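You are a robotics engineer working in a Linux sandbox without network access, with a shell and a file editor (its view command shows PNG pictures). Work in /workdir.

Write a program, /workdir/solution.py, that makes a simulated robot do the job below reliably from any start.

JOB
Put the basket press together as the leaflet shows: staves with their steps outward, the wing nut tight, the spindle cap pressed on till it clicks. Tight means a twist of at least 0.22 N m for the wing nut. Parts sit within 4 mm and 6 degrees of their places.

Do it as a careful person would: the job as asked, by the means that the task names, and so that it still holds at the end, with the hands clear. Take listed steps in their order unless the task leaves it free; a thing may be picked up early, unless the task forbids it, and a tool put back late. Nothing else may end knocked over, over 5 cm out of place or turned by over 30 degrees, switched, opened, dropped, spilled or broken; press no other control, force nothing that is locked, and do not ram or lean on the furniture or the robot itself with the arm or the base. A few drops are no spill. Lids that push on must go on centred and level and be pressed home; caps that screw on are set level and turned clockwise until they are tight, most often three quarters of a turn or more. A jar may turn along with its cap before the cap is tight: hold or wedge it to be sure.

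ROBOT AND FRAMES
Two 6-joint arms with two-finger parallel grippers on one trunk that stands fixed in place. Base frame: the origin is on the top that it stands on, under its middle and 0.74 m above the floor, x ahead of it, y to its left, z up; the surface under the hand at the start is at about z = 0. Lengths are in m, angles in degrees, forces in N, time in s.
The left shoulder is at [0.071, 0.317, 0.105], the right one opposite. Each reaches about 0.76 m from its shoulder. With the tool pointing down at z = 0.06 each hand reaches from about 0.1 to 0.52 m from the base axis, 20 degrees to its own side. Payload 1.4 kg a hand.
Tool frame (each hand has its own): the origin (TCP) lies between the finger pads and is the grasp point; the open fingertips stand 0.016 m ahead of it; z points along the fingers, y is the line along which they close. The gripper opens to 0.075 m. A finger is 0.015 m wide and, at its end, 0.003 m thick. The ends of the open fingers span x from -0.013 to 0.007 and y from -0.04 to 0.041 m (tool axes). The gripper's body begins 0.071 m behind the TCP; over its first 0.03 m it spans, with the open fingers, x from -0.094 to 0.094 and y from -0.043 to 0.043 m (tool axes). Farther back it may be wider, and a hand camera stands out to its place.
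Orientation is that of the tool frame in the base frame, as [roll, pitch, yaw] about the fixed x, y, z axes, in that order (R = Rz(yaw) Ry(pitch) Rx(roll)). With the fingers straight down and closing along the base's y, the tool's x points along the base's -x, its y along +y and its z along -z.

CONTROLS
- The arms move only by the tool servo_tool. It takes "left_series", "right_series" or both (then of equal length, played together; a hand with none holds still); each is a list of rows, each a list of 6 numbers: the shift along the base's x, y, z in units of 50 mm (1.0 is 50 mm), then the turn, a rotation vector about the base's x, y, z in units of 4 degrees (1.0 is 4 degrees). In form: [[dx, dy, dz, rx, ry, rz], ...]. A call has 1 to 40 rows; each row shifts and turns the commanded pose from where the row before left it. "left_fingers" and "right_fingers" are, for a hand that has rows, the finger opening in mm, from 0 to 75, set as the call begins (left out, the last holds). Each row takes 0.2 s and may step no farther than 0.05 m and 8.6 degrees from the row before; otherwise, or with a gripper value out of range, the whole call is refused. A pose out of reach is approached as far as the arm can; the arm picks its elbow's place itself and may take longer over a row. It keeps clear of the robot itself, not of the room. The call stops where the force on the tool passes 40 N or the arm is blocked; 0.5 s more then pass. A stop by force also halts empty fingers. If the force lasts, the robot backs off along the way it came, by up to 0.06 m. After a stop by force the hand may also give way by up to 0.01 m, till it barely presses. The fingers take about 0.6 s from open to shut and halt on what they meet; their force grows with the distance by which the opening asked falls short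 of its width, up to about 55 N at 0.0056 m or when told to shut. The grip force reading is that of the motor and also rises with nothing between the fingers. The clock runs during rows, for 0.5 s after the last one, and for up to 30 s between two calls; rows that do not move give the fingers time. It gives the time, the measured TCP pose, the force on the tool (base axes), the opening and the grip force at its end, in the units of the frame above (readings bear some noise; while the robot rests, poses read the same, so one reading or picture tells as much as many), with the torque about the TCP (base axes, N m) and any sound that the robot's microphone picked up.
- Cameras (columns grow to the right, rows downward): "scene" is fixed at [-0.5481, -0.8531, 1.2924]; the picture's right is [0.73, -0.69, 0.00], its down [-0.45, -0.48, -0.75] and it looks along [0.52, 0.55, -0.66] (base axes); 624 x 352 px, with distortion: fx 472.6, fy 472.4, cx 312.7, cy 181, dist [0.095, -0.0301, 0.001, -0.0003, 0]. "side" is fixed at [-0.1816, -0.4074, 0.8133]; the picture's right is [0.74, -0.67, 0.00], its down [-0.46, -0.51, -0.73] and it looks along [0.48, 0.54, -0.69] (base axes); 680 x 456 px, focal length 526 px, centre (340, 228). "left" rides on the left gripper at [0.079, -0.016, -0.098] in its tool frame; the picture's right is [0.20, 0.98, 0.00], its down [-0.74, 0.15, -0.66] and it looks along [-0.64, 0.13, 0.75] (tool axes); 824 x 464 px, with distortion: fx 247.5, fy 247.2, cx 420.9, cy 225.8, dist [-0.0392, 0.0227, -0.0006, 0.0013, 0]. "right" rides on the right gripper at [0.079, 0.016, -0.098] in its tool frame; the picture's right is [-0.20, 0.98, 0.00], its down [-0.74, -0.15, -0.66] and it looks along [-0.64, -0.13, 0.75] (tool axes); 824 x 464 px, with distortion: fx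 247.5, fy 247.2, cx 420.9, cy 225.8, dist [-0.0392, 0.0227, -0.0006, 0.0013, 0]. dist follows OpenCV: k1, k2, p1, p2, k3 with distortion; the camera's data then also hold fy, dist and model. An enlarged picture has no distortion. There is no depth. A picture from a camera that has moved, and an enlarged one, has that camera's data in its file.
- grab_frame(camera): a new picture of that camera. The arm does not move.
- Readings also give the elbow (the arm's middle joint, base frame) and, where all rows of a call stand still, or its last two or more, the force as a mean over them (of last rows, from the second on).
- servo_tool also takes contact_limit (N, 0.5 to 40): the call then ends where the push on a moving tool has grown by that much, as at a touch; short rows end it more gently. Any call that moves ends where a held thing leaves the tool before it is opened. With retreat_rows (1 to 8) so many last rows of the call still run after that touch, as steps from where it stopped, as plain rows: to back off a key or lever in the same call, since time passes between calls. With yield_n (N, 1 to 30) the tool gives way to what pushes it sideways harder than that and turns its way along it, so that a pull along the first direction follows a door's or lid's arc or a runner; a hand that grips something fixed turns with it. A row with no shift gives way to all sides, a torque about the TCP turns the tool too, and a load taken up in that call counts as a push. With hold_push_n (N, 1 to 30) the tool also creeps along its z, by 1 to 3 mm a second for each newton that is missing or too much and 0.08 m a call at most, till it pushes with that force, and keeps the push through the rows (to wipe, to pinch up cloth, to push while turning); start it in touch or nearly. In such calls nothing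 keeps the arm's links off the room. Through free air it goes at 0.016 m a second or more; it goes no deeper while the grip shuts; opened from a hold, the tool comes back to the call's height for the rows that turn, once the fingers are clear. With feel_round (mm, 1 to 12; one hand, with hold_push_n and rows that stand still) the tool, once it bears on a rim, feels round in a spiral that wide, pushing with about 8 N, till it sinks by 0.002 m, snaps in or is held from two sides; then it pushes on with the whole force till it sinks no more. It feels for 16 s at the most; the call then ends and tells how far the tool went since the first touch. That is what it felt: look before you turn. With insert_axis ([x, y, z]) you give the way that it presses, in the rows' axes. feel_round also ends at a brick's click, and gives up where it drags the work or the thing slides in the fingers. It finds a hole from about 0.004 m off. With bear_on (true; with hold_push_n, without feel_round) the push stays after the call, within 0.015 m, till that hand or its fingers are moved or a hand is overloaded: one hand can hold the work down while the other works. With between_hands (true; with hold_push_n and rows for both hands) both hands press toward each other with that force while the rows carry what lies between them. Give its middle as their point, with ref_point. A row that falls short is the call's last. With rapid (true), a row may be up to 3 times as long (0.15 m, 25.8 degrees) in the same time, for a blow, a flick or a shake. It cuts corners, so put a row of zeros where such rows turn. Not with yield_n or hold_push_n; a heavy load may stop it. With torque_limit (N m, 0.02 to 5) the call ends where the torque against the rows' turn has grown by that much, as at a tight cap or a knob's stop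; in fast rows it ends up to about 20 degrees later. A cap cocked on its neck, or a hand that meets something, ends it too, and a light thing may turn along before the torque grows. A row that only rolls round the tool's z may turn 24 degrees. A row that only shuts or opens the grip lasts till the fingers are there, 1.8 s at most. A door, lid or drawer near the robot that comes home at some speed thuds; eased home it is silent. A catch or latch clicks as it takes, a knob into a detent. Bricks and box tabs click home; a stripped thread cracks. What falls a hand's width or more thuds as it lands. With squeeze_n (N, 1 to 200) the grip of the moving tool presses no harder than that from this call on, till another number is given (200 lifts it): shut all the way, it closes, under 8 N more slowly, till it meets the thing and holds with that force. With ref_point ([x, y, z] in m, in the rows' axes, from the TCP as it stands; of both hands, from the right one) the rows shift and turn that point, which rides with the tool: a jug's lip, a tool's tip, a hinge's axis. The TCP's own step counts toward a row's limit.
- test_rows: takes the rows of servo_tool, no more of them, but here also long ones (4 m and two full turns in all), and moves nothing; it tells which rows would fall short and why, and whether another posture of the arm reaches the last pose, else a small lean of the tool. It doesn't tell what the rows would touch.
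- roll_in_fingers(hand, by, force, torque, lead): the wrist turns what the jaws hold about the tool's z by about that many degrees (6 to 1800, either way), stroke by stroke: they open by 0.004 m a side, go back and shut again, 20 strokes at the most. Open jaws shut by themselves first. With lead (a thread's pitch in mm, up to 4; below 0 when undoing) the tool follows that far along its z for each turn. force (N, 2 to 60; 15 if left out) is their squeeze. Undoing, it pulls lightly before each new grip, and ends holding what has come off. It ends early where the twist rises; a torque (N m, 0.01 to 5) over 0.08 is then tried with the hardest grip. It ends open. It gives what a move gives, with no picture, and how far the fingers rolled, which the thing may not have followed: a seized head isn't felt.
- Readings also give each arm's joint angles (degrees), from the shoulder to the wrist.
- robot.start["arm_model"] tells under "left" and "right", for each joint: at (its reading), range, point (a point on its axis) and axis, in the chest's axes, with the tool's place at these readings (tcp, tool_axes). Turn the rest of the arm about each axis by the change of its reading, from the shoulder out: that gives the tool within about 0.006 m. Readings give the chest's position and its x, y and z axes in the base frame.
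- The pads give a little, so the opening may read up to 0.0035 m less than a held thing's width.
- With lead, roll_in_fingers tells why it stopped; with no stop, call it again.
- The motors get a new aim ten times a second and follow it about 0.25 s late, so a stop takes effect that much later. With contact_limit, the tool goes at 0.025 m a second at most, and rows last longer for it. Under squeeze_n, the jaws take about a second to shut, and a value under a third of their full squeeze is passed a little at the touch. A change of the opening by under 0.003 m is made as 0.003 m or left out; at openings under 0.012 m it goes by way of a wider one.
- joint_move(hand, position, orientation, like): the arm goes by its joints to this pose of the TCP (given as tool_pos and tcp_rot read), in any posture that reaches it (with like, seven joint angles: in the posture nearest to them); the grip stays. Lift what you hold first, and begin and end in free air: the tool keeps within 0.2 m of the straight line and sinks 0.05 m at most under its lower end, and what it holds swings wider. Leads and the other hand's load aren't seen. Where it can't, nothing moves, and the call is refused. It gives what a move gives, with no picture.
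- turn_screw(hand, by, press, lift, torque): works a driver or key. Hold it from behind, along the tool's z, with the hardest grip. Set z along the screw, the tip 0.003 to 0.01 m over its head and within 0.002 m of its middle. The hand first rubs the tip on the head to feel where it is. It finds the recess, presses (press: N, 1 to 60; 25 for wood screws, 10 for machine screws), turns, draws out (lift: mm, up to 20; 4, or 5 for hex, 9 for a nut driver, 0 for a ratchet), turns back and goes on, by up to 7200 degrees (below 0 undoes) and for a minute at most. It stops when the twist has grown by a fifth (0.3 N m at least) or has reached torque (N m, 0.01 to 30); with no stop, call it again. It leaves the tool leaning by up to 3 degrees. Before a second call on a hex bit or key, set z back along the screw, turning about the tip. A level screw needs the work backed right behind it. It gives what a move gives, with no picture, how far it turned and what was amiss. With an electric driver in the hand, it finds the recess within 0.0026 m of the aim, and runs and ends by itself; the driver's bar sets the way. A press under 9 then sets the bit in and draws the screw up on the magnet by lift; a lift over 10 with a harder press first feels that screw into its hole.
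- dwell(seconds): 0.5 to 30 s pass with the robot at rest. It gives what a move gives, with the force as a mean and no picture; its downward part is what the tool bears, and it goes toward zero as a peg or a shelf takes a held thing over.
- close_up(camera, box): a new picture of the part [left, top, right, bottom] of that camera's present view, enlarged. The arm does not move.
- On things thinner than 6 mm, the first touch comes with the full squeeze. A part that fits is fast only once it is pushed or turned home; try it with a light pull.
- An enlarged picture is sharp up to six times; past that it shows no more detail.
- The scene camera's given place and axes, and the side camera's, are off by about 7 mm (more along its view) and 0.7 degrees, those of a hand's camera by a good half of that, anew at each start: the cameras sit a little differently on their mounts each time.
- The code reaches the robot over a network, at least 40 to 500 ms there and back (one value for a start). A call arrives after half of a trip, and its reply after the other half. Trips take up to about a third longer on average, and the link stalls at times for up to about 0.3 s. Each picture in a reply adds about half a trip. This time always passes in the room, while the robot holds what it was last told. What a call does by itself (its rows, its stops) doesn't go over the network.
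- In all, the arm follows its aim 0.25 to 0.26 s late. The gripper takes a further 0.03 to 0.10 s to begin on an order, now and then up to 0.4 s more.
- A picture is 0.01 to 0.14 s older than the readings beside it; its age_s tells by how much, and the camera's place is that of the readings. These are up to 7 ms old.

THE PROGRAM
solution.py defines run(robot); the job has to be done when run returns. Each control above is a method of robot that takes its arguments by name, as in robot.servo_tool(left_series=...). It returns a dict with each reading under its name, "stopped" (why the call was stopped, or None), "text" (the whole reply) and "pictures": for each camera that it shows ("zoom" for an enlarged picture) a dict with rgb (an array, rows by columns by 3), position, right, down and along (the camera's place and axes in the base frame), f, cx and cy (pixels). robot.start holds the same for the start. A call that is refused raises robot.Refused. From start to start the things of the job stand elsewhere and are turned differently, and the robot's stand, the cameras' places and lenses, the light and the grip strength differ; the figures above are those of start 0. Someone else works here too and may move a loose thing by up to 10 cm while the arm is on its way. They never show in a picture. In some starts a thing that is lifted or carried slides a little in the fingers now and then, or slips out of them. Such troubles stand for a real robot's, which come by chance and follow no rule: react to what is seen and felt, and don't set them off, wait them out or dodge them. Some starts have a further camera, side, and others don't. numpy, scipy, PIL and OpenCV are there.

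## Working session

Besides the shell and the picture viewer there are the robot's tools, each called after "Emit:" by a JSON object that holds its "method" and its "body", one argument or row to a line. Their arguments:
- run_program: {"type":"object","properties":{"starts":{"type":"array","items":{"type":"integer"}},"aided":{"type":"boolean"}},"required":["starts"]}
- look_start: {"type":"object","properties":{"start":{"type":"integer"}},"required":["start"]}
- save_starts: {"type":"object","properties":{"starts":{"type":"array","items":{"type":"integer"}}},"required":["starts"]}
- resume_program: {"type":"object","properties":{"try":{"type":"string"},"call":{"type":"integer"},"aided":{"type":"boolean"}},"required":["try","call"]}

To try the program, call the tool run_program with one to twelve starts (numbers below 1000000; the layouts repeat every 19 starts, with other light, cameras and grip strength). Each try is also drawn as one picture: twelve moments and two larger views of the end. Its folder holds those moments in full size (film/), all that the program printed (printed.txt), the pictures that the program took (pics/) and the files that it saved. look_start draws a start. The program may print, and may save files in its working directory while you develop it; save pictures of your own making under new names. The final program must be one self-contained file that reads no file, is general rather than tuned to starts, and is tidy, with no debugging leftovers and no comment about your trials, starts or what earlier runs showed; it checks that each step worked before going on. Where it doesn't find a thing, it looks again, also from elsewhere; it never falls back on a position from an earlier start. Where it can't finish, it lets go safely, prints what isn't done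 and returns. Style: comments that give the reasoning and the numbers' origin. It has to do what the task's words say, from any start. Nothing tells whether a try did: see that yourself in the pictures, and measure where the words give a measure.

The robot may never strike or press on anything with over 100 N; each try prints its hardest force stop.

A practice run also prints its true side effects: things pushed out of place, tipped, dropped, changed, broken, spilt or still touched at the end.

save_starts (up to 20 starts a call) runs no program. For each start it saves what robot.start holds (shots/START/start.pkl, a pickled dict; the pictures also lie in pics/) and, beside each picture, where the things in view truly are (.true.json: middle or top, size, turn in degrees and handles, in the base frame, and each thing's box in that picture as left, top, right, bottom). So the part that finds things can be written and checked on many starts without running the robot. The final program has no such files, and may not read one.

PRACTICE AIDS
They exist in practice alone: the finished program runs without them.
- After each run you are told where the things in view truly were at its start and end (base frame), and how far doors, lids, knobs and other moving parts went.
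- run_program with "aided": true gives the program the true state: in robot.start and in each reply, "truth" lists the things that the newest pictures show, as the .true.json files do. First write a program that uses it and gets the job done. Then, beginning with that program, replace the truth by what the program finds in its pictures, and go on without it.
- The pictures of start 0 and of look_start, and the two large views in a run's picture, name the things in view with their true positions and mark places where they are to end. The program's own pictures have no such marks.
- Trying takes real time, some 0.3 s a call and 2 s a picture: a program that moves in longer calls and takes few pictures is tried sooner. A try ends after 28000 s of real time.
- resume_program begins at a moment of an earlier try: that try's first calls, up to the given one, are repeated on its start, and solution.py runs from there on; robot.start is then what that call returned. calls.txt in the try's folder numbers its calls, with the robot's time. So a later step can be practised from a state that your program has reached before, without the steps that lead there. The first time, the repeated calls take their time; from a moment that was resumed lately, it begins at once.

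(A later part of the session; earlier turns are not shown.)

```bash
cd /workdir; cat src/c_arm.py src/d_scene.py | head -c 29900
```

```text
# ---------------------------------------------------------------------------
# The arms.
# ---------------------------------------------------------------------------

# How far each joint's command must lead before it overcomes its friction. The elbow's
# sign is set against its neighbours' so that shaking all joints hardly tilts the tool.
STICTION = np.array([0.45, 0.55, -0.7, 0.65, 0.45, 0.6]) * DEG
# The joints' springs, in N m to the radian.
STIFFNESS = np.array([80, 80, 80, 10, 10, 10])
# A shake that dies away, in units of that, leaves every joint at its command.
FADE = np.linspace(2.0, 0.3, 12)


def spins(axis, angles):
    """Turns about one coordinate axis, as a stack of poses."""
    i, j = (axis + 1) % 3, (axis + 2) % 3
    T = np.tile(np.eye(4), (len(angles), 1, 1))
    T[:, i, i] = T[:, j, j] = np.cos(angles)
    T[:, j, i], T[:, i, j] = np.sin(angles), -np.sin(angles)
    return T


def tool_reading(reply, hand):
    R = Rotation.from_euler("xyz", reply[hand + "_tcp_rot"], degrees=True).as_matrix()
    return pose(R, reply[hand + "_tool_pos"])


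def camera_pose(picture):
    axes = np.array([picture["right"], picture["down"], picture["along"]]).T
    return pose(Rotation.from_matrix(axes).as_matrix(), picture["position"])


class Linkage:
    """An arm's geometry, taken from the robot's own model.

    Joint angles are in radians: bearing, shoulder, elbow and wrist pitch (each 0 when in line,
    with the arm straight up), the wrist's sideways lean and the roll. All methods take stacks.
    """

    AXES = (2, 1, 1, 1, 0, 2)

    def __init__(self, start, hand):
        model, used = start["arm_model"][hand], [0, 1, 3, 4, 5, 6]
        chest = pose(np.array(start["chest axes"]).T, start["chest position"])
        point = apply(chest, model["point"])[used]
        axis = np.array(model["axis"])[used] @ chest[:3, :3].T
        tool = chest @ pose(np.array(model["tool_axes"]).T, model["tcp"])
        meet = point[4] + axis[4] * ((point[5] - point[4]) @ axis[4])
        self.foot = np.r_[point[0, :2], point[1, 2]]
        self.out, *self.lengths = np.linalg.norm(np.diff([self.foot, *point[1:4], meet], axis=0), axis=1)
        self.tcp = -apply(inverse(tool), meet)
        at = self.solve(tool[None])
        sense = [F[0, :3, k] @ a for F, k, a in zip(self.frames(at), self.AXES, axis)]
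        travel = (np.array(model["range"]) - np.array(model["at"])[:, None])[used] * DEG
        self.limits = np.sort(at.T + np.sign(sense)[:, None] * travel, axis=1).T
        # With the elbow nearly straight, the least error in reach swings it a long way.
        self.limits[0, 2] = max(self.limits[0, 2], 20 * DEG)

    def frames(self, q):
        """The pose of each joint, then of the tool."""
        before = [shift(*self.foot), shift(self.out), *(shift(z=d) for d in self.lengths), np.eye(4)]
        frames = [np.eye(4)]
        for step, axis, angles in zip(before, self.AXES, q.T):
            frames.append(frames[-1] @ step @ spins(axis, angles))
        return frames[1:] + [frames[-1] @ shift(*self.tcp)]

    def solve(self, T):
        """The joint angles, elbow up, for tool poses; not a number where out of reach."""
        upper, fore, wrist = self.lengths
        meet = T[:, :3, 3] - T[:, :3, :3] @ self.tcp - self.foot
        bearing = np.arctan2(meet[:, 1], meet[:, 0])
        R = spins(2, -bearing) @ T
        pitch = np.arctan2(R[:, 0, 2], R[:, 2, 2]) % (2 * math.pi)
        r = np.hypot(meet[:, 0], meet[:, 1]) - self.out - wrist * np.sin(pitch)
        z = meet[:, 2] - wrist * np.cos(pitch)
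        cosine = (r * r + z * z - upper ** 2 - fore ** 2) / (2 * upper * fore)
        # The margin lets a noisy reading of a straight arm through.
        elbow = np.where(np.abs(cosine) < 1.02, np.arccos(np.clip(cosine, -1, 1)), np.nan)
        shoulder = np.arctan2(r, z) - np.arctan2(fore * np.sin(elbow), upper + fore * np.cos(elbow))
        return np.c_[bearing, shoulder, elbow, pitch - shoulder - elbow,
                     -np.arcsin(np.clip(R[:, 1, 2], -1, 1)), np.arctan2(R[:, 1, 0], R[:, 1, 1])]


class Arm:
    """One arm with its hand and camera. Poses and angles are the true ones, not those read.

    The readings differ from the truth by an offset and a sag in each joint and by how the whole
    arm stands. These errors are fitted to the camera's sightings of the press.
    """

    # Their likely sizes: joint offsets, sag for each metre of overhang, then a shift and a turn
    # of the whole arm, and of the tool on its wrist.
    DOUBT = np.r_[np.array([0.7, 0.7, 0.7, 3, 3, 3, 2, 2, 4, 6]) * DEG,
                  np.array([30, 30, 10]) * MM, np.array([0.5, 0.5, 5]) * DEG,
                  np.array([1, 1, 2]) * MM, np.array([0.3, 0.3, 0.1]) * DEG]

    def __init__(self, robot, hand):
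        self.robot, self.hand = robot, hand
        self.linkage = Linkage(robot.start, hand)
        self.errors = np.zeros(len(self.DOUBT))
        self.sightings = []
        self.lens = robot.start["pictures"][hand]
        self.mount = inverse(tool_reading(robot.start, hand)) @ camera_pose(self.lens)
        self.held = None        # the part in the hand, and its pose in the tool frame
        self.heard = ""         # the sounds during this arm's moves
        self.take_readings(robot.start)
        self.command = self.reading

    # -- The model ----------------------------------------------------------

    def bend(self, q):
        """True angles less read ones."""
        frames = self.linkage.frames(q)
        mass = (frames[5] @ shift(z=0.07))[:, :3, 3]
        bend = np.tile(self.errors[:6], (len(q), 1))
        for j in range(1, 5):
            overhang = np.cross(UP, mass - frames[j][:, :3, 3])
            bend[:, j] += self.errors[5 + j] * (overhang * frames[j][:, :3, Linkage.AXES[j]]).sum(1)
        return bend

    def ends(self):
        """What the errors add before the first joint and after the last."""
        foot = shift(*self.linkage.foot)
        return moved(foot, self.errors[10:16]) @ inverse(foot), moved(np.eye(4), self.errors[16:])

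    def frames(self, q):
        before, after = self.ends()
        frames = [before @ F for F in self.linkage.frames(np.atleast_2d(q))]
        return frames[:6] + [frames[6] @ after]

    def solve(self, T):
        before, after = self.ends()
        return self.linkage.solve(inverse(before) @ np.reshape(T, (-1, 4, 4)) @ inverse(after))

    def guard(self, readings):
        """How far the hand is from where the robot's own guard would stop it: near the arm's foot,
        or with the camera near the upper arm. These zones are as test_rows tells them, to some 5 mm."""
        frames = self.linkage.frames(readings)
        spots = np.array([(-22, 0, -48), (-42, 0, -55), (-61, 0, -62), (80, 17 * np.sign(self.mount[1, 3]), -116)])
        spots = spots * MM @ frames[6][:, :3, :3].transpose(0, 2, 1) + frames[6][:, None, :3, 3]
        outside = np.maximum(np.abs(spots - self.linkage.foot * (1, 1, 0)) - (0.004, 0.07, 0.037), 0)
        off_foot = (np.linalg.norm(outside, axis=2) - (0.089, 0.089, 0.089, 0.056)).min(1)
        x, y, z = ((spots[:, 3] - frames[1][:, :3, 3])[:, None] @ frames[1][:, :3, :3])[:, 0].T
        return np.minimum(off_foot, np.linalg.norm([x, y, np.minimum(z, 0)], axis=0) - 0.064)

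    def room(self, q):
        """Degrees to the nearest joint limit, by the true and by the read angles, or to the guard."""
        (low, high), readings = self.linkage.limits, q - self.bend(q)
        room = np.min([np.minimum(a - low, high - a).min(1) for a in (q, readings)], axis=0) / DEG
        return np.nan_to_num(np.minimum(room, 2 + self.guard(readings) / (3 * MM)), nan=-90)

    def true_angles(self, reading):
        reading = np.atleast_2d(reading)
        return reading + self.bend(reading + self.errors[:6])

    @property
    def q(self):
        return self.true_angles(self.reading)[0]

    @property
    def T(self):
        return self.frames(self.q)[-1][0]

    @property
    def aim(self):
        """The pose that the arm would take if nothing held it back."""
        return self.frames(self.true_angles(self.command))[-1][0]

    def learn(self):
        """Fit the errors to the sightings: pairs of read angles and the tool's pose as seen."""
        readings, seen = map(np.array, zip(*self.sightings))

        def misfit(scaled):
            self.errors = scaled * self.DOUBT
            model = self.frames(self.true_angles(readings))[-1]
            turns = Rotation.from_matrix(seen[:, :3, :3] @ model[:, :3, :3].transpose(0, 2, 1))
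            # Play in the gears leaves each sighting some 0.5 mm and 0.12 degrees off.
            return np.r_[(seen - model)[:, :3, 3].ravel() / (0.5 * MM),
                         turns.as_rotvec().ravel() / (0.12 * DEG), scaled]

        misfit(least_squares(misfit, self.errors / self.DOUBT, loss="soft_l1", f_scale=2).x)

    # -- Moving -------------------------------------------------------------

    def take_readings(self, reply):
        self.reading = self.linkage.solve(tool_reading(reply, self.hand)[None])[0]
        self.opening = reply[self.hand + "_gripper_width"]
        self.force = np.array(reply[self.hand + "_force"])
        self.torque = np.array(reply[self.hand + "_ft_torque"])
        self.reply = reply

    def rows(self, commands):
        """The robot's rows, in its units of 50 mm and 4 degrees, that lead through these commands."""
        poses = self.linkage.frames(np.vstack([self.command, commands]))[-1]
        return np.array([gap(A, B) / ([0.05] * 3 + [4 * DEG] * 3) for A, B in zip(poses, poses[1:])])

    def play(self, path, shake=0.0, fingers=None, **options):
        """Go through these joint angles, one to a row. Tells why it stopped early, if it did."""
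        path = np.atleast_2d(path)
        swing = shake * (-1.0) ** np.arange(len(path))
        commands = path - self.bend(path) + swing[:, None] * STICTION
        # A row may step 50 mm and 8.6 degrees; longer steps are split.
        sizes = (np.linalg.norm(self.rows(commands).reshape(-1, 2, 3), axis=2) / (0.9, 2)).max(1)
        commands = np.vstack([np.linspace(a, b, int(size) + 2)[1:]
                              for a, b, size in zip([self.command, *commands], commands, sizes)])
        if fingers is not None:
            options[self.hand + "_fingers"] = min(fingers / MM, 75)
        for first in range(0, len(commands), 40):
            options[self.hand + "_series"] = self.rows(commands[first:first + 40]).tolist()
            try:
                self.take_readings(self.robot.servo_tool(**options))
            except self.robot.Refused as refusal:
                raise Trouble(f"the {self.hand} arm's move was refused: {refusal}") from refusal
            self.command = commands[first:first + 40][-1]
            self.heard += "".join(line for line in self.reply["text"].splitlines() if line.startswith("heard"))
            stopped = self.reply["stopped"] or ("out of reach" in self.reply["text"] and "out of reach")
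            if stopped:
                self.command = self.reading
                if self.held and "left the tool" in stopped:
                    raise Trouble(f"the {self.held[0].name} slipped in the fingers")
                return stopped
        return None

    def paced(self, corners, pace):
        """Joint angles by way of these corners. Given how many steps of 4 cm or 7 degrees that
        way takes, the function pace gives the length of each row, in any unit."""
        corners = np.vstack([self.true_angles(self.command), corners])
        path = np.vstack([np.linspace(a, b, 25) for a, b in zip(corners, corners[1:])])
        tool = self.frames(path)[-1]
        swing = Rotation.from_matrix(tool[1:, :3, :3] @ tool[:-1, :3, :3].transpose(0, 2, 1)).magnitude()
        swing = np.maximum(swing, np.abs(np.diff(path, axis=0)).max(1))
        stride = np.linalg.norm(np.diff(tool[:, :3, 3], axis=0), axis=1)
        steps = np.r_[0, np.cumsum(np.maximum(stride / 0.04, swing / (7 * DEG)))]
        along = np.cumsum(pace(steps[-1]))
        return np.array([np.interp(along / along[-1] * steps[-1], steps, angles) for angles in path.T]).T

    def allows(self, corners):
        """Whether the robot's own guard lets the arm pass by way of these joint angles."""
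        # The test overlooks a shortfall of 3 mm in each row, so the rows have to be long.
        path = self.paced(corners, lambda steps: np.ones(min(int(1.5 * steps) + 1, 40)))
        try:
            reply = self.robot.test_rows(**{self.hand + "_series": self.rows(path - self.bend(path)).tolist()})
        except self.robot.Refused:
            return False
        return "fall short" not in reply["text"]

    def glide(self, corners, **options):
        """Go through free air by way of these joint angles, easing in and out, and slower with a load."""
        def pace(steps):
            rows = np.arange(int(steps * (1.5 if self.held else 1)) + 4)
            return np.minimum(np.minimum(rows, rows[::-1]) + 1, 4)

        stopped = self.play(self.paced(corners, pace), **options)
        # In free air only friction parts a joint from its command; anything more is sag or drift.
        self.command = self.reading + np.clip(self.command - self.reading, -np.abs(STICTION), np.abs(STICTION))
        return stopped

    def follow(self, poses, shake=0.0, **options):
        path = self.solve(poses)
        if self.room(path).min() < min(self.room(self.q[None])[0], 0) - 2:
            raise Trouble(f"the {self.hand} arm cannot reach along its path")
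        return self.play(path, shake, **options)

    def line(self, T, stride=5 * MM):
        """Poses that lead straight to T, by at most this stride and 3 degrees to a row."""
        start = self.aim
        step = gap(start, T)
        count = 1 + int(max(np.linalg.norm(step[:3]) / stride, np.linalg.norm(step[3:]) / (3 * DEG)))
        return [blend(start, T, (k + 1) / count) for k in range(count)]

    def settle(self, T, within=MM, way=()):
        """Bring the tool to pose T in free air, from close by or along a way of poses.

        Tells what kept it from getting there, if anything did.
        """
        foot, before, corrected = self.held[1] if self.held else np.eye(4), np.zeros(6), 0
        for attempt in range(5):
            stopped = self.follow([*way] + [T] * (len(FADE) + 1), np.r_[np.ones(len(way)), FADE, 0])
            if stopped:
                return stopped
            # A turn counts by what it does 3 cm away.
            miss, way = gap(self.T @ foot, T @ foot) * np.repeat((1, 0.03), 3), ()
            size = np.linalg.norm(miss[:3]) + np.linalg.norm(miss[3:])
            # A miss that outlasts its correction means contact; more would only press harder.
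            if size > within + 3 * MM and miss @ before > 0.8 * before @ before:
                self.command = self.command - corrected
                return "something holds it back"
            # The shake shows where the command really leads, give or take 0.6 mm each time.
            correction = (self.reading - self.command) / (1 + attempt / 2)
            self.command, corrected, before = self.command + correction, corrected + correction, miss
            if size < within:
                break
        return None

    def grip(self, opening, **options):
        """Set the fingers and give them a second."""
        self.play(np.repeat(self.true_angles(self.command), 5, axis=0), fingers=opening, **options)

    def eased(self, poses, pivot):
        """These tool poses, each tipped outward as far as the wrist's range needs.

        The pivot is a point in the tool frame.
        """
        points = poses[:, :3, :3] @ pivot + poses[:, :3, 3]
        axes = unit(np.cross(points - self.linkage.foot, UP))
        poses, tipped = poses.copy(), poses.copy()
        room = self.room(self.solve(poses))
        for _ in range(30):
            if room.min() >= 2:
                break
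            tipped[:, :3, :3] = Rotation.from_rotvec(axes * 1.5 * DEG).as_matrix() @ tipped[:, :3, :3]
            tipped[:, :3, 3] = points - tipped[:, :3, :3] @ pivot
            now = self.room(self.solve(tipped))
            better = (room < 2) & (now > room)
            poses[better], room[better] = tipped[better], now[better]
        return poses

    def press(self, poses, force, shake):
        """Follow these poses with the load's foot bearing down with this force (N).

        Each joint leads by just what its spring needs. A command that simply lay deeper would
        fold the soft wrist, and tip the load and slide it aside.
        """
        frames = self.frames(self.q)
        foot = (frames[-1][0] @ self.held[1])[:3, 3]
        torques = [np.cross(F[0, :3, k], foot - F[0, :3, 3]) @ -UP for F, k in zip(frames, Linkage.AXES)]
        return self.play(self.solve(poses) + np.reshape(force, (-1, 1)) * torques / STIFFNESS, shake)

    # -- Looking ------------------------------------------------------------

    def picture(self, points=None, margin=8 * MM):
        """A picture from the hand: the whole view, or a close-up that takes in these points."""
        if points is None:
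            return self.robot.grab_frame(camera=self.hand)["pictures"][self.hand]
        view = View(self.lens, [Link(self.T @ self.mount)])
        around = np.vstack([np.eye(3), -np.eye(3)]) * margin
        at = np.clip(view.project((np.asarray(points)[:, None] + around).reshape(-1, 3)), 0, view.size)
        # Past six times a close-up shows no more.
        half = view.size / 2 * np.clip((np.ptp(at, axis=0) / view.size).max(), 1 / 6, 0.99)
        middle = np.clip((at.min(0) + at.max(0)) / 2, half, view.size - half)
        box = [int(k) for k in (*(middle - half), *(middle + half))]
        return self.robot.close_up(camera=self.hand, box=box)["pictures"]["zoom"]

    def hand_items(self, link):
        """The hand's own parts, which hide things from a camera."""
        fingers = [Item(FINGERS[side], link, Link(shift(y=side * self.opening / 2)), fitted=False,
                        margin=1.5 * MM) for side in (-1, 1)]
        return fingers + [Item(PALM, link, fitted=False, margin=3 * MM)]

    def calibrate_mount(self):
        """Find where the camera sits on the hand, from the fingers' edges at two openings."""
        at = self.mount[:3, 3]
        # The camera's given place is off by some 3 mm and 0.3 degrees along each axis.
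        slip = Link(np.eye(4), (3, 3, 3, 0.3, 0.3, 0.3))
        chain, views = [Link(shift(*at)), slip, Link(shift(*-at) @ self.mount)], []
        for opening in (0.045, 0.075):
            self.grip(opening)
            items = [Item(FINGERS[side], Link(shift(y=side * self.opening / 2))) for side in (-1, 1)]
            frame = [(0.005, y * (opening / 2 + 0.02), z) for y in (-1, 1) for z in (-0.04, 0.02)]
            views.append(View(self.picture(apply(self.T, frame)), chain, items))
        starts = [shift(*d) for d in itertools.product(np.array((0, -4, 4, -8, 8)) * MM, repeat=3)]
        # True fits score 0.55 to 0.8; those that pair the wrong edges stay under 0.45.
        if best_fit(views, slip, starts, (3, 2, 1, 0.5, 0.25)).score() < 0.48:
            return False
        self.mount = chain_pose(chain)
        return True

    # -- The room that it takes ---------------------------------------------

    def balls(self, q):
        """Balls around the upper arm (5), forearm, wrist and hand: middles and radii."""
        frames = self.frames(q)
        upper, fore, wrist = self.linkage.lengths
        spots = ([(1, (0, 0, upper * t), 0.045) for t in np.linspace(0, 1, 5)]
                 + [(2, (-0.02, 0, fore * t), 0.045) for t in np.linspace(0.2, 1, 5)]
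                 + [(3, (0, 0, wrist), 0.04), (3, (-0.045, 0, wrist + 0.01), 0.042), (5, (0, 0, 0.04), 0.036),
                    (6, (-0.041, 0, -0.08), 0.07), (6, (-0.015, 0, -0.02), 0.055),
                    (6, (0.035, 0, -0.115), 0.025), (6, self.mount[:3, 3] + (0.007, 0, -0.008), 0.022)])
        middles = np.stack([(frames[k] @ np.r_[at, 1])[:, :3] for k, at, _ in spots], axis=1)
        return middles, np.array([radius for _, _, radius in spots])


# ---------------------------------------------------------------------------
# The table: what stands on it, and ways for the arms between these things.
# ---------------------------------------------------------------------------

class Thing:
    """Something on the table. Its pose is None while it is not known."""

    def __init__(self, name, shape, T=None, period=0):
        self.name, self.shape, self.T = name, shape, T
        self.period = period    # degrees after which it looks the same; 0 if it is round
        self.corners = np.vstack(shape.blocks)
        self.low, self.high = self.corners.min(0), self.corners.max(0)
        self.centre, self.radius = (self.low + self.high) / 2, (self.high - self.low).max() / 2
        self.skin = np.array(bunches(np.vstack([shape.points[::4], self.corners])))

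    def outline(self, T=None):
        return apply(self.T if T is None else T, self.corners)

    def middle(self, T=None):
        return apply(self.T if T is None else T, self.centre)

    def turns(self):
        """The turns about its own axis that make no difference."""
        return np.array([rot_z(a) for a in np.arange(0, 360, self.period or 12)])

    def resting(self, R):
        """Its pose on the table with its middle over the origin, after this turn from upright."""
        return shift(*-self.middle(R)[:2], -self.outline(R)[:, 2].min()) @ R

    def attitudes(self, step, R=np.eye(4)):
        """The same at headings so many degrees apart."""
        period = self.period if abs(R[2, 2]) > 0.99 else 360
        return np.array([rot_z(a) @ self.resting(R) for a in np.arange(0, period or 1, step)])


def grid(x, y, pitch):
    """Points of the table top, in rows."""
    u, v = np.meshgrid(np.arange(*x, pitch), np.arange(*y, pitch), indexing="ij")
    return np.stack([u, v, 0 * u], axis=-1)


def parked(arm, bearing=None):
    """Drawn back over its stand with the hand high, by default turned away from the other arm."""
    return np.array([30 * np.sign(arm.linkage.foot[1]) if bearing is None else bearing, -25, 80, 88, 0, 0]) * DEG


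class Scene:
    # Clearances beyond this are all alike.
    PLENTY = 0.03

    def __init__(self, robot):
        self.robot = robot
        self.random = np.random.default_rng(0)
        self.left, self.right = self.arms = Arm(robot, "left"), Arm(robot, "right")
        stand, mast = Shape(), Shape()
        stand.tube(0, 42, 0, 110)
        stand.box((-36, 36), (-100, 100), (0, 6), False)
        mast.tube(0, 50, 0, 900)
        self.things = [Thing("arm stand", stand, shift(*arm.linkage.foot[:2])) for arm in self.arms]
        self.things.append(Thing("camera mast", mast, shift()))
        # The hands stay above this height while anything on the table is unaccounted for.
        self.floor = 0.0
        # Postures in which something went wrong, as pairs of an arm and its joint angles.
        self.shunned = []
        self.press = self.rack = self.beyond = None
        self.clicked = False

    def other(self, arm):
        return self.left if arm is self.right else self.right

    def placed(self, *but):
        return [thing for thing in self.things if thing.T is not None and thing not in but]

    def clearance(self, arm, q, opening=None, skip=(), planning=False):
        """For each set of joint angles, the least distance from the arm and its load to anything.

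        For planning, the hand counts as empty and the other arm as parked.
        """
        q, load, other = np.atleast_2d(q), None if planning else arm.held, self.other(arm)
        skin = hand_skin(round((opening or arm.opening) / MM), np.sign(arm.mount[1, 3]))
        # The fingertips are meant to come close to the table.
        tips = (np.linalg.norm(skin[..., ::2], axis=2) < 0.022) * 0.008
        if load:
            skin = np.vstack([skin, apply(load[1], load[0].skin)])
            tips = np.vstack([tips, np.zeros(load[0].skin.shape[:2])])
        tool, (balls, radii) = arm.frames(q)[-1], arm.balls(q)
        heights = tool[:, 2, :3] @ skin.reshape(-1, 3).T + tool[:, 2, 3:] + tips.ravel()
        least = np.minimum(heights.min(1), (balls[:, 3:13, 2] - radii[3:13]).min(1))
        least = np.minimum(least - self.floor, self.PLENTY)
        # Balls around the bunches tell which of them need a closer look.
        middles = skin.mean(1)
        padding = np.r_[np.linalg.norm(skin - middles[:, None], axis=2).max(1), radii[3:13] + 0.01]
        middles = np.concatenate([middles @ tool[:, :3, :3].transpose(0, 2, 1) + tool[:, None, :3, 3],
                                  balls[:, 3:13]], axis=1)
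        for thing in self.placed(*skip):
            to_thing = inverse(thing.T)
            local = apply(to_thing, middles)
            row, k = np.nonzero(np.maximum(thing.low - local, local - thing.high).max(2) - padding < least[:, None])
            if len(row):
                bound = thing.shape.distance(local[row, k]) - padding[k]
                np.minimum.at(least, row, bound + np.where(k < len(skin), 2 * padding[k], 0))
                close = (bound < least[row]) & (k < len(skin))
                T = to_thing @ tool[row[close]]
                points = skin[k[close]] @ T[:, :3, :3].transpose(0, 2, 1) + T[:, None, :3, 3]
                np.minimum.at(least, row[close], thing.shape.distance(points.reshape(-1, 3)).reshape(-1, 24).min(1))
        others, sizes = other.balls(parked(other) if planning else other.q)
        apart = np.linalg.norm(balls[:, :, None] - others, axis=3) - radii[:, None] - sizes
        folded = np.linalg.norm(balls[:, 13:, None] - balls[:, None, :5], axis=3) - radii[13:, None] - radii[:5]
        # The robot's own guard steps in early between the arms; the balls are roomy within one.
        return np.minimum(least, np.minimum(apart.min((1, 2)) - 0.01, folded.min((1, 2)) + 0.01))

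    def waypoints(self, arm, ends, scatter, count):
        """Postures to try between two ends: raised over the straight way, or drawn back."""
        share = self.random.choice([0, 0, 0.25, 0.5, 0.75, 1, 1], count)
        tools = arm.frames(ends)[-1]
        raised = []
        for t in share:
            T = moved(blend(*tools, t), self.random.normal(0, scatter, 6) * [0.15, 0.15, 0, 0.5, 0.5, 1])
            T[2, 3] += self.random.uniform(0.01, 0.2)
            raised.append(moved(T, np.r_[0, 0, 0, unit(np.cross(T[:3, 3] - arm.linkage.foot, UP))
                                         * self.random.uniform(0, 0.6)]))
        back = ends[0] + share[:, None] * (ends[1] - ends[0])
        back[:, 1:] += self.random.uniform(0.1, 1, (count, 1)) * (parked(arm) - back)[:, 1:]
        nodes = np.vstack([arm.solve(raised), back + self.random.normal(0, scatter / 2, back.shape)])
        nodes = nodes[arm.room(nodes) > 2]
        return nodes[self.clearance(arm, nodes) > 0.022]

    def route(self, arm, goal):
        """Joint angles by way of which the arm gets to the goal without touching anything."""
        ends = np.array([arm.q, goal])
        at_ends = self.clearance(arm, ends)

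        def free(legs):
            paths = [np.linspace(a, b, 4 + int(np.abs(b - a).max() / (2.5 * DEG))) for a, b in legs]
            if not paths:
                return np.zeros(0, bool)
            q = np.vstack(paths)
            # Underway the arm strays by up to a centimetre; near either end it goes slowly.
            needed = np.minimum((at_ends - 3 * MM + 0.03 * cdist(q, ends)).min(1), 0.018)
            firsts = np.cumsum([0] + [len(path) for path in paths[:-1]])
            return np.logical_and.reduceat(self.clearance(arm, q) >= needed, firsts)

        if free([ends])[0] and arm.allows(ends[1:]):
            return ends[1:]
        for scatter, count in ((0.1, 25), (0.15, 60), (0.25, 120), (0.4, 200)):
            nodes = self.waypoints(arm, ends, scatter, count)
            early = nodes[free([(ends[0], node) for node in nodes])]
            late = nodes[free([(node, ends[1]) for node in nodes])]
            lengths = cdist(early, ends[:1]) + cdist(early, late) + cdist(ends[1:], late)
            legs = [(early[k // len(late)], late[k % len(late)]) for k in np.argsort(lengths, None)[:count]]
            legs += [(node, node) for node in early if (node == late).all(1).any()]
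            for leg in [leg for leg, good in zip(legs, free(legs)) if good][:3]:
                if arm.allows(np.vstack([leg, goal])):
                    return np.vstack([leg, goal])
        raise Trouble(f"the {arm.hand} arm finds no free way")

    def travel(self, arm, goal, **options):
        stopped = arm.glide(self.route(arm, goal), **options)
        if stopped:
            raise Trouble(f"the {arm.hand} arm was stopped on its way: {stopped}")

    def park(self, arm, bearing=None):
        if np.abs(parked(arm, bearing) - arm.q).max() > 5 * DEG:
            self.travel(arm, parked(arm, bearing))

    def way_out(self, arm, T, straight=0.0, opening=None):
        """Poses from T that go straight up so far, and then by the best slant into the open.

        On the slant the hand may tip about its load's foot, to keep within its range.
        """
        way = [shift(z=h) @ T for h in np.linspace(0, straight, 1 + math.ceil(straight / (4 * MM)))]
        slants = [UP] + [(math.cos(a), math.sin(a), z) for a in np.arange(12) * 30 * DEG for z in (0.2, 1.5)]
        reaches = np.arange(16) * 7 * MM
        rays = np.tile(way[-1], (len(slants), len(reaches), 1, 1))
        rays[..., :3, 3] += unit(slants)[:, None] * reaches[:, None]
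        rays = arm.eased(rays.reshape(-1, 4, 4), arm.held[1][:3, 3] if arm.held else np.zeros(3))
        q = arm.solve(rays)
        clear, reached = np.full(len(q), -1.0), arm.room(q) > 0
        clear[rea
```

```bash
cd /workdir; cat src/e_find.py src/e_search.py
```

```text
# ---------------------------------------------------------------------------
# Finding the press, and calibrating the arms on it.
# ---------------------------------------------------------------------------

# The part of the table that the arms can work on.
TABLE_X, TABLE_Y = (0.04, 0.72), (-0.46, 0.68)
# While a part is unaccounted for, the hands stay this high: over the staves in their rack.
UNSEEN = 0.11


def free_pixels(view):
    """Which pixels show none of the view's other items: the hand, and things already found."""
    camera = chain_pose(view.chain)
    free = np.ones(view.size[::-1], np.uint8)
    for item in view.items:
        for block in () if item.fitted else item.shape.blocks:
            local = apply(inverse(camera) @ chain_pose(item.chain), block)
            local = local[local[:, 2] > 0.005]
            if len(local) > 2:
                cv2.fillConvexPoly(free, cv2.convexHull(view.pixels(local).astype(np.int32)), 0)
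    return cv2.erode(free, np.ones((5, 5))) > 0


def peaks(scores, count, apart):
    """Indices of the highest local maxima of a 2-d array."""
    top = (scores == cv2.dilate(scores, np.ones((apart, apart)))) & (scores > 0)
    return np.argwhere(top)[np.argsort(-scores[top])[:count]]


def locate_dish(pictures):
    """Roughly where the press stands: the one red disc of 18 cm, in any of these pictures."""
    pitch = 5 * MM
    spots = grid(TABLE_X, TABLE_Y, pitch) + (0, 0, 0.045)
    red = np.zeros(spots.shape[:2], np.float32)
    for picture in pictures:
        view = View(picture, [Link(camera_pose(picture))])
        at = view.project(spots.reshape(-1, 3)).reshape(*red.shape, 2).astype(np.float32)
        colour = cv2.remap(view.image, at, None, cv2.INTER_LINEAR)
        # Log of red over green: 0.1 to 0.35 on the wood, over 0.7 on the red paint.
        red = np.maximum(red, colour[..., 0] - colour[..., 1] > 0.55)
    disc = cv2.getStructuringElement(cv2.MORPH_ELLIPSE, (37, 37)).astype(np.float32)
    filled = cv2.filter2D(red, -1, disc / disc.sum(), borderType=cv2.BORDER_CONSTANT)
    filled = cv2.GaussianBlur(filled, (0, 0), 2)
    best = np.unravel_index(filled.argmax(), filled.shape)
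    return spots[best][:2] if filled[best] > 0.5 else None


def best_turn(view, item, period):
    """Fit an upright item whose place is about right, trying all its turns."""
    link, yaws = item.chain[0], np.arange(0, period, 1.5)
    T = chain_pose(item.chain)
    maps = edge_maps(view, 0.8 * view.scale(T[:3, 3]))
    scores = np.array([sweep(view, maps, item.shape, T @ rot_z(yaw), np.zeros((1, 3))) for yaw in yaws])
    starts = [link.T] + [link.T @ rot_z(yaws[i]) for i, _ in peaks(scores, 3, 5)]
    return best_fit([view], link, starts, worth=Fit.evidence, margin=8)


def sight_press(scene, arm):
    """Find the dish in the hand's picture. Gives the tool's true pose, or None, and how well
    the feet show at each of the eight turns that the sockets leave open."""
    press, first = scene.press, not (scene.left.sightings or scene.right.sightings)
    doubt = 0.045 if len(arm.sightings) < 2 else 0.02
    hand = Link(arm.T, (doubt / MM,) * 3 + (doubt / 0.15 / DEG,) * 3)
    # The sockets would mislead until their turn is known, so at first rim and spindle go alone.
    item = Item(dish_shape(0) if first else press.shape, Link(press.T))
    view = scene.view(arm, arm.picture(press.outline(), doubt + 0.01), hand, [item], [press, scene.beyond])
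    middle, eye = apply(press.T, (0, 0, 0.05)), (arm.T @ arm.mount)[:3, 3]
    sight = unit(middle - eye)
    across = unit(np.cross(sight, UP))
    offsets = grid((-doubt, doubt), (-doubt, doubt), 1.5 * MM) @ [across, np.cross(sight, across), sight]
    maps, free, starts = edge_maps(view, 1.5 * view.scale(middle)), free_pixels(view), []
    for depth in (0,) if len(arm.sightings) > 2 else (-0.02, 0, 0.02):
        scores = sweep(view, maps, item.shape, press.T, offsets.reshape(-1, 3) + depth * sight, free)
        for i, j in peaks(scores.reshape(offsets.shape[:2]), 2, 5):
            # The dish may seem displaced because it is, or because the hand leans.
            lean = about(eye, np.cross(offsets[i, j], sight) / np.linalg.norm(middle - eye))
            starts += [shift(*-depth * sight) @ about(middle, sight * twist * DEG) @ change @ arm.T
                       for change in (lean, shift(*-offsets[i, j]))
                       for twist in ((0,) if arm.sightings else (-3, 3))]
    for attempt in range(5):
        fit = best_fit([view], hand, starts, (4, 2, 1, 0.5, 0.3)[attempt > 0:])
        if first:
            item.shape = press.shape
            fit = best_turn(view, item, 45)
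        # True fits score 0.55 to 0.7, false ones under 0.45.
        if fit.score() > 0.53:
            break
        # The rim's edges lie close together, and a fit that leans can pair the wrong ones.
        steps = scene.random.normal(size=(12, 6)) * [3 * MM, 3 * MM, 8 * MM, 4 * DEG, 4 * DEG, 0]
        starts = [hand.T] + [moved(shift(*middle), step) @ shift(*-middle) @ hand.T for step in steps]
    if fit.score() < 0.48 or fit.seen() < 1000:
        return None, 0
    seen = chain_pose(item.chain)
    if first:
        # The first sighting says where the press stands, taking the hand's reading for true.
        press.T = upright(arm.T @ inverse(hand.T) @ seen)
        press.T[2, 3] = 0
    tool, votes = press.T @ inverse(seen) @ hand.T, []
    for k in range(8):
        feet = Item(feet_shape(), Link(press.T @ rot_z(45 * k)))
        fit = Fit([scene.view(arm, view.picture, Link(tool), [feet], [scene.beyond])], (0.5,))
        votes.append(fit.seen() * (fit.score() - 0.15))
    return tool, np.array(votes)


def calibrate(scene, arm):
    """Look at the press from postures as unlike as can be, until the arm's errors are known."""
    choices = scene.viewpoints(arm, apply(scene.press.T, (0, 0, 0.06)), (0.2, 0.34), (35, 75))
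    steepness = unit((arm.frames(choices)[-1] @ arm.mount)[:, :3, 3] - scene.press.T[:3, 3])[:, 2]
    taken, mounted, votes = [arm.q], False, 0
    for _ in range(18):
        # The dish is easiest to find from above. Later each step goes a moderate way, so that
        # the last sightings still tell where to look.
        worth = cdist(choices, taken).min(1) - 0.4 * np.linalg.norm(choices - arm.q, axis=1)
        taken.append(choices[np.argmax(worth if arm.sightings else np.minimum(worth, 0.1) + steepness)])
        try:
            scene.travel(arm, taken[-1])
        except Trouble:
            continue
        mounted = mounted or arm.calibrate_mount()
        seen, feet = sight_press(scene, arm) if mounted else (None, 0)
        if seen is not None:
            arm.sightings.append((arm.reading, seen))
            arm.learn()
            votes = votes + feet
        if len(arm.sightings) == 8:
            return votes
    raise Trouble(f"the {arm.hand} camera does not make out the press")


def recentre(scene):
    """Correct the press's place, which came from one crooked reading, by where the arms stand."""
    change = inverse(upright(blend(*(arm.ends()[0] for arm in scene.arms), 0.5)))
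    change[2, 3] = 0
    scene.press.T = change @ scene.press.T
    for arm in scene.arms:
        arm.sightings = [(reading, change @ T) for reading, T in arm.sightings]
        arm.learn()


def find_press(scene):
    """Raise both hands, find the press, and calibrate each arm on it."""
    for arm in scene.arms:
        out = arm.T[:3, 3] - arm.linkage.foot
        arm.follow(arm.line(shift(*arm.T[:2, 3], 0.24) @ rot_z(math.atan2(out[1], out[0]) / DEG)
                            @ rot_y(140) @ rot_z(arm.q[5] / DEG), 0.02))
    # Nothing of the kit stands higher than the spindle.
    scene.floor = SPINDLE_TOP * MM
    pictures = [p for name, p in scene.robot.start["pictures"].items() if name in ("scene", "side")]
    for bearings in ((-20, 40), (20, 10), (-45, -10)):
        for arm, bearing in zip(scene.arms, bearings):
            scene.park(arm, bearing)
            pictures.append(arm.picture())
        place = locate_dish(pictures)
        if place is not None:
            break
    else:
        raise Trouble("the press is nowhere to be seen")
    scene.press = Thing("press", dish_shape(), shift(*place))
    # Until the rest is found, the hands stay over the staves' tops and near the press's far rim.
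    beyond = Shape()
    beyond.box((150, 400), (-500, 500), (0, 300), False)
    scene.beyond = Thing("unknown ground", beyond, shift(*place))
    scene.things += [scene.press, scene.beyond]
    scene.floor = UNSEEN
    votes = 0
    for arm in scene.arms:
        scene.park(scene.other(arm))
        votes = votes + calibrate(scene, arm)
    scene.things.remove(scene.press)
    scene.press = Thing("press", press_shape(), scene.press.T @ rot_z(45 * votes.argmax()))
    scene.things.append(scene.press)
    recentre(scene)


# ---------------------------------------------------------------------------
# Finding the loose things: guesses from a wide picture, proved by a close-up.
# ---------------------------------------------------------------------------

def measure(scene, arm, thing, T, doubt, swing=0, leaning=1.5, any_turn=False):
    """Take a close look at a thing that is within doubt of pose T and swing degrees of its heading.

    A hoop or the nut may be tried at any turn. Gives the pose that fits best, and the fit.
    """
    level, middle, pitch = abs(T[2, 2]) > 0.99, thing.middle(T), max(doubt / 12, MM)
    has_heading, any_turn = thing.period or not level, any_turn and level and thing.period == 180
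    turning = 20 if any_turn else 3 + swing if has_heading else 0.01
    link = Link(shift(*middle), (doubt / MM, doubt / MM, 1, leaning, leaning, turning))
    item = Item(thing.shape, link, Link(shift(*-middle) @ T))
    view = scene.view(arm, arm.picture(thing.outline(T), doubt + 3 * MM), None, [item], [thing])
    maps = edge_maps(view, 0.8 * pitch / MM * view.scale(middle))
    offsets = grid((-doubt, doubt), (-doubt, doubt), pitch)
    yaws = np.linspace(-swing, swing, 1 + 2 * int(bool(has_heading) * swing * DEG * thing.radius / pitch / 2))
    scores = np.array([sweep(view, maps, thing.shape, about(middle, UP * yaw * DEG) @ T, offsets.reshape(-1, 3))
                       for yaw in yaws]).reshape(len(yaws), *offsets.shape[:2])
    starts = [shift(*middle + offsets[i, j]) @ rot_z(yaws[scores[:, i, j].argmax()] if len(yaws) > 1 else 0)
              for i, j in peaks(scores.max(0), 3, 3)]
    fit = best_fit([view], link, [link.T] + starts, (2 * pitch / MM, pitch / MM, 0.5, 0.25))
    if any_turn:
        # A round middle fits passably at any turn.
        fit = best_turn(view, item, thing.period)
    return chain_pose(item.chain), fit


def convincing(fit):
    """True fits score 0.45 to 0.8. Chance gives a large shape 0.2 and a small one up to 0.4."""
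    return fit.score() > 0.32 + 18 / max(fit.seen(), 120)


def shows_all(fit, thing, eye):
    """Whether each quarter of a thing's length is borne out; a row of staves fits in part when
    it is shifted by one. The eye is given in the thing's frame."""
    points = thing.shape.edges_from(eye)[0]
    points, trace = points[~thing.shape.hides(eye, points)], fit.traces[0]
    axis = (thing.high - thing.low)[:2].argmax()
    due, bounds = np.histogram(points[:, axis], 4)
    return (np.histogram(trace.points[:, axis], bounds, weights=trace.support)[0] >= 0.21 * due).all()


def inspect(scene, arm, part, doubt=0.012, any_turn=False):
    """Correct a part's pose by a close look. Tells whether it is there."""
    T, fit = measure(scene, arm, part, part.T, doubt, any_turn=any_turn)
    print("  inspect", part.name, round(fit.score(), 2), round(fit.seen()), show(gap(part.T, T)))
    # A fit that has strayed far has caught on something else.
    there = convincing(fit) and np.linalg.norm(part.middle(T) - part.middle()) < 1.5 * doubt + 2 * MM
    if there:
        part.T = T
    return there


def showing(arm, cameras, spots):
    """For each pose of the camera, which spots it shows from near enough and steeply enough."""
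    view = View(arm.lens, [Link(arm.mount)], arm.hand_items(Link(np.eye(4))))
    free = cv2.erode(free_pixels(view).astype(np.uint8), np.ones((25, 25)), borderValue=0) > 0
    rays = spots.reshape(-1, 3) - cameras[:, None, :3, 3]
    at = np.clip(view.pixels((rays @ cameras[:, :3, :3]).reshape(-1, 3)), 0, view.size - 1).astype(int)
    lengths = np.linalg.norm(rays, axis=2)
    shown = free[at[:, 1], at[:, 0]].reshape(lengths.shape) & (lengths < 0.43) & (-rays[..., 2] > 0.57 * lengths)
    return shown.reshape(len(cameras), *spots.shape[:-1])


def guesses(view, thing, admits):
    """The upright poses on the table at which a thing's edges best meet those in a wide picture.

    The function admits tells which spots of the table are to be tried.
    """
    attitudes = thing.attitudes(5 if thing.radius > 0.1 else 10)
    pitch = np.clip(thing.radius / 14, 2.5 * MM, 5 * MM)
    spots, free = grid(TABLE_X, TABLE_Y, pitch), free_pixels(view)
    maps = edge_maps(view, max(0.4 * pitch / MM, 1))
    # Bare table needs no trying: there have to be edges about the spot.
    busy = cv2.GaussianBlur(maps.max(0) * free, (0, 0), 0.5 * thing.radius / MM)
    at = view.project(spots.reshape(-1, 3) + UP * thing.centre[2]).reshape(*spots.shape[:2], 2)
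    tried = admits(spots) & (cv2.remap(busy, at.astype(np.float32), None, cv2.INTER_LINEAR) > 0.05)
    # Which edges show is worked out once for each tile of the table.
    tiles = spots[..., :2] // max(0.08, thing.radius) @ (1000, 1)
    scores = np.zeros((len(attitudes), *tiles.shape))
    for tile in np.unique(tiles[tried]):
        here = tried & (tiles == tile)
        middle = spots[here].mean(0)
        for k, attitude in enumerate(attitudes):
            scores[k][here] = sweep(view, maps, thing.shape, shift(*middle) @ attitude, spots[here] - middle, free)
    return [(shift(*spots[i, j]) @ attitudes[scores[:, i, j].argmax()], 2 * pitch + 4 * MM)
            for i, j in peaks(scores.max(0), 3, 9) if scores[:, i, j].max() > 0.2 + 0.002 / thing.radius]


def spot(scene, arm, picture, thing, admits):
    """Look for one thing in the wide picture that the arm has just taken.

    Gives the places where only a part of it seemed to show.
    """
    hints = []
    for T, doubt in guesses(scene.view(arm, picture), thing, admits):
        T, fit = measure(scene, arm, thing, T, doubt, 7, 0.3, thing is not scene.rack)
        print("  spot", thing.name, round(fit.score(), 2), round(fit.seen()), thing.middle(T) / MM, round(yaw_of(T)), round(tilt_of(T)), convincing(fit))
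        if convincing(fit):
            if shows_all(fit, thing, apply(inverse(T), (arm.T @ arm.mount)[:3, 3])):
                thing.T = upright(T)
                return []
            hints.append(thing.middle(T))
    return hints


def search(scene, things, near, radius):
    """Look over the table from one place after another, first within this radius of a point,
    until these things are found. The larger go first, lest a small shape be found in them."""
    spots = grid(TABLE_X, TABLE_Y, 0.02).reshape(-1, 3)

    def around(point, reach):
        return np.exp(-(np.linalg.norm((spots - point)[:, :2], axis=1) / reach) ** 4)

    wanted, options = around(near, radius) + 0.003, []
    for arm in scene.arms:
        targets = spots[scene.random.choice(len(spots), 12000, p=wanted / wanted.sum())]
        q = scene.viewpoints(arm, targets, (0.2, 0.34), (45, 88))
        options += zip([arm] * len(q), q, showing(arm, arm.frames(q)[-1] @ arm.mount, spots))
    for look in range(min(18, len(options))):
        arm, q, shown = options.pop(np.argmax([wanted @ shown * (1 - 0.05 * np.linalg.norm(q - arm.q))
                                               for arm, q, shown in options]))
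        try:
            scene.park(scene.other(arm))
            scene.travel(arm, q)
        except Trouble:
            continue
        wanted[shown] *= 0.25
        picture, camera = arm.picture(), (arm.T @ arm.mount)[None]
        print(" view", look, arm.hand, camera[0, :3, 3] / MM); keep(arm, picture)

        def admits(points):
            close = np.linalg.norm((points - near)[..., :2], axis=-1) < radius * (1.4 + 0.2 * look)
            return close & showing(arm, camera, points)[0]

        for thing in sorted(things, key=lambda thing: -thing.radius):
            if thing.T is None:
                for hint in spot(scene, arm, picture, thing, admits):
                    wanted += around(hint, 1.2 * thing.radius + 0.02)
        if all(thing.T is not None for thing in things):
            return
    raise Trouble("nowhere to be seen: " + ", ".join(thing.name for thing in things if thing.T is None))


def match_leaflet(view, cards):
    """How like the leaflet a picture looks at each pose, slid across by up to 20 cm in steps of 5 mm."""
    up, across = np.meshgrid(np.arange(5, 300, 5), np.arange(-405, 410, 5), indexing="ij")
    pattern = -sum(dark * (np.hypot((across - y) / wide, (up - z) / high) < 1) for y, z, wide, high, dark in DRAWINGS)
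    pattern = cv2.GaussianBlur(pattern.astype(np.float32), (0, 0), 0.8)[:, 40:-40]
    points = apply(rot_y(30), np.c_[0 * up.ravel(), across.ravel(), up.ravel()] * MM)
    green = np.where(free_pixels(view), view.image[..., 1], np.nan)
    scores = []
    for T in cards:
        at = view.project(apply(T, points)).reshape(*up.shape, 2).astype(np.float32)
        strip = cv2.remap(green, at, None, cv2.INTER_LINEAR, borderValue=np.nan)
        # What is out of sight passes for blank card.
        strip[np.isnan(strip)] = np.nanpercentile(np.r_[strip.ravel(), 0], 65)
        scores.append(cv2.matchTemplate(strip, pattern, cv2.TM_CCOEFF_NORMED)[0])
    return np.array(scores)


def find_leaflet(scene):
    """Find the leaflet behind the press, so that the hands can use the room up to it."""
    arm, middle = scene.left, scene.press.T[:3, 3]
    cards = [shift(*middle) @ rot_z(yaw) @ shift(x) for yaw in range(-20, 21, 2) for x in np.arange(0.11, 0.36, 0.005)]
    scene.park(scene.other(arm))
    choices = scene.viewpoints(arm, middle + (0.25, 0, 0.1), (0.4, 0.55), (12, 35))
    scores = []
    for q in choices[np.argsort(np.linalg.norm(choices - parked(arm, -20), axis=1))][:50:10]:
        with contextlib.suppress(Trouble):
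            scene.travel(arm, q)
        picture = arm.picture(); keep(arm, picture)
        scores.append(match_leaflet(scene.view(arm, picture, hidden=[scene.beyond]), cards))
        likeness = np.mean(scores, axis=0)
        card, slide = np.unravel_index(likeness.argmax(), likeness.shape)
        T = cards[card] @ shift(y=(slide - 40) * 5 * MM)
        print("  leaflet", round(likeness.max(), 2), T[:2, 3] / MM, round(yaw_of(T)))
        # The true place scores 0.6 to 0.8, any other under 0.3.
        if len(scores) > 1 and likeness.max() > 0.5:
            scene.things.remove(scene.beyond)
            scene.things.append(Thing("leaflet", leaflet_shape(), T))
            return


def find_kit(scene, parts):
    """Find the rack with its staves, and the other parts."""
    find_leaflet(scene)
    scene.rack = Thing("rack", rack_shape(SLOTS), period=180)
    scene.things += [scene.rack, *parts]
    search(scene, [scene.rack] + [part for part in parts if part.name != "stave"], scene.press.T[:3, 3], 0.42)
    for stave, slot in zip([part for part in parts if part.name == "stave"], SLOTS):
        stave.T = scene.rack.T @ slot
    scene.things.remove(scene.rack)
    scene.rack = Thing("rack", rack_shape(), scene.rack.T)
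    scene.things.append(scene.rack)
    scene.floor = 0.0
```

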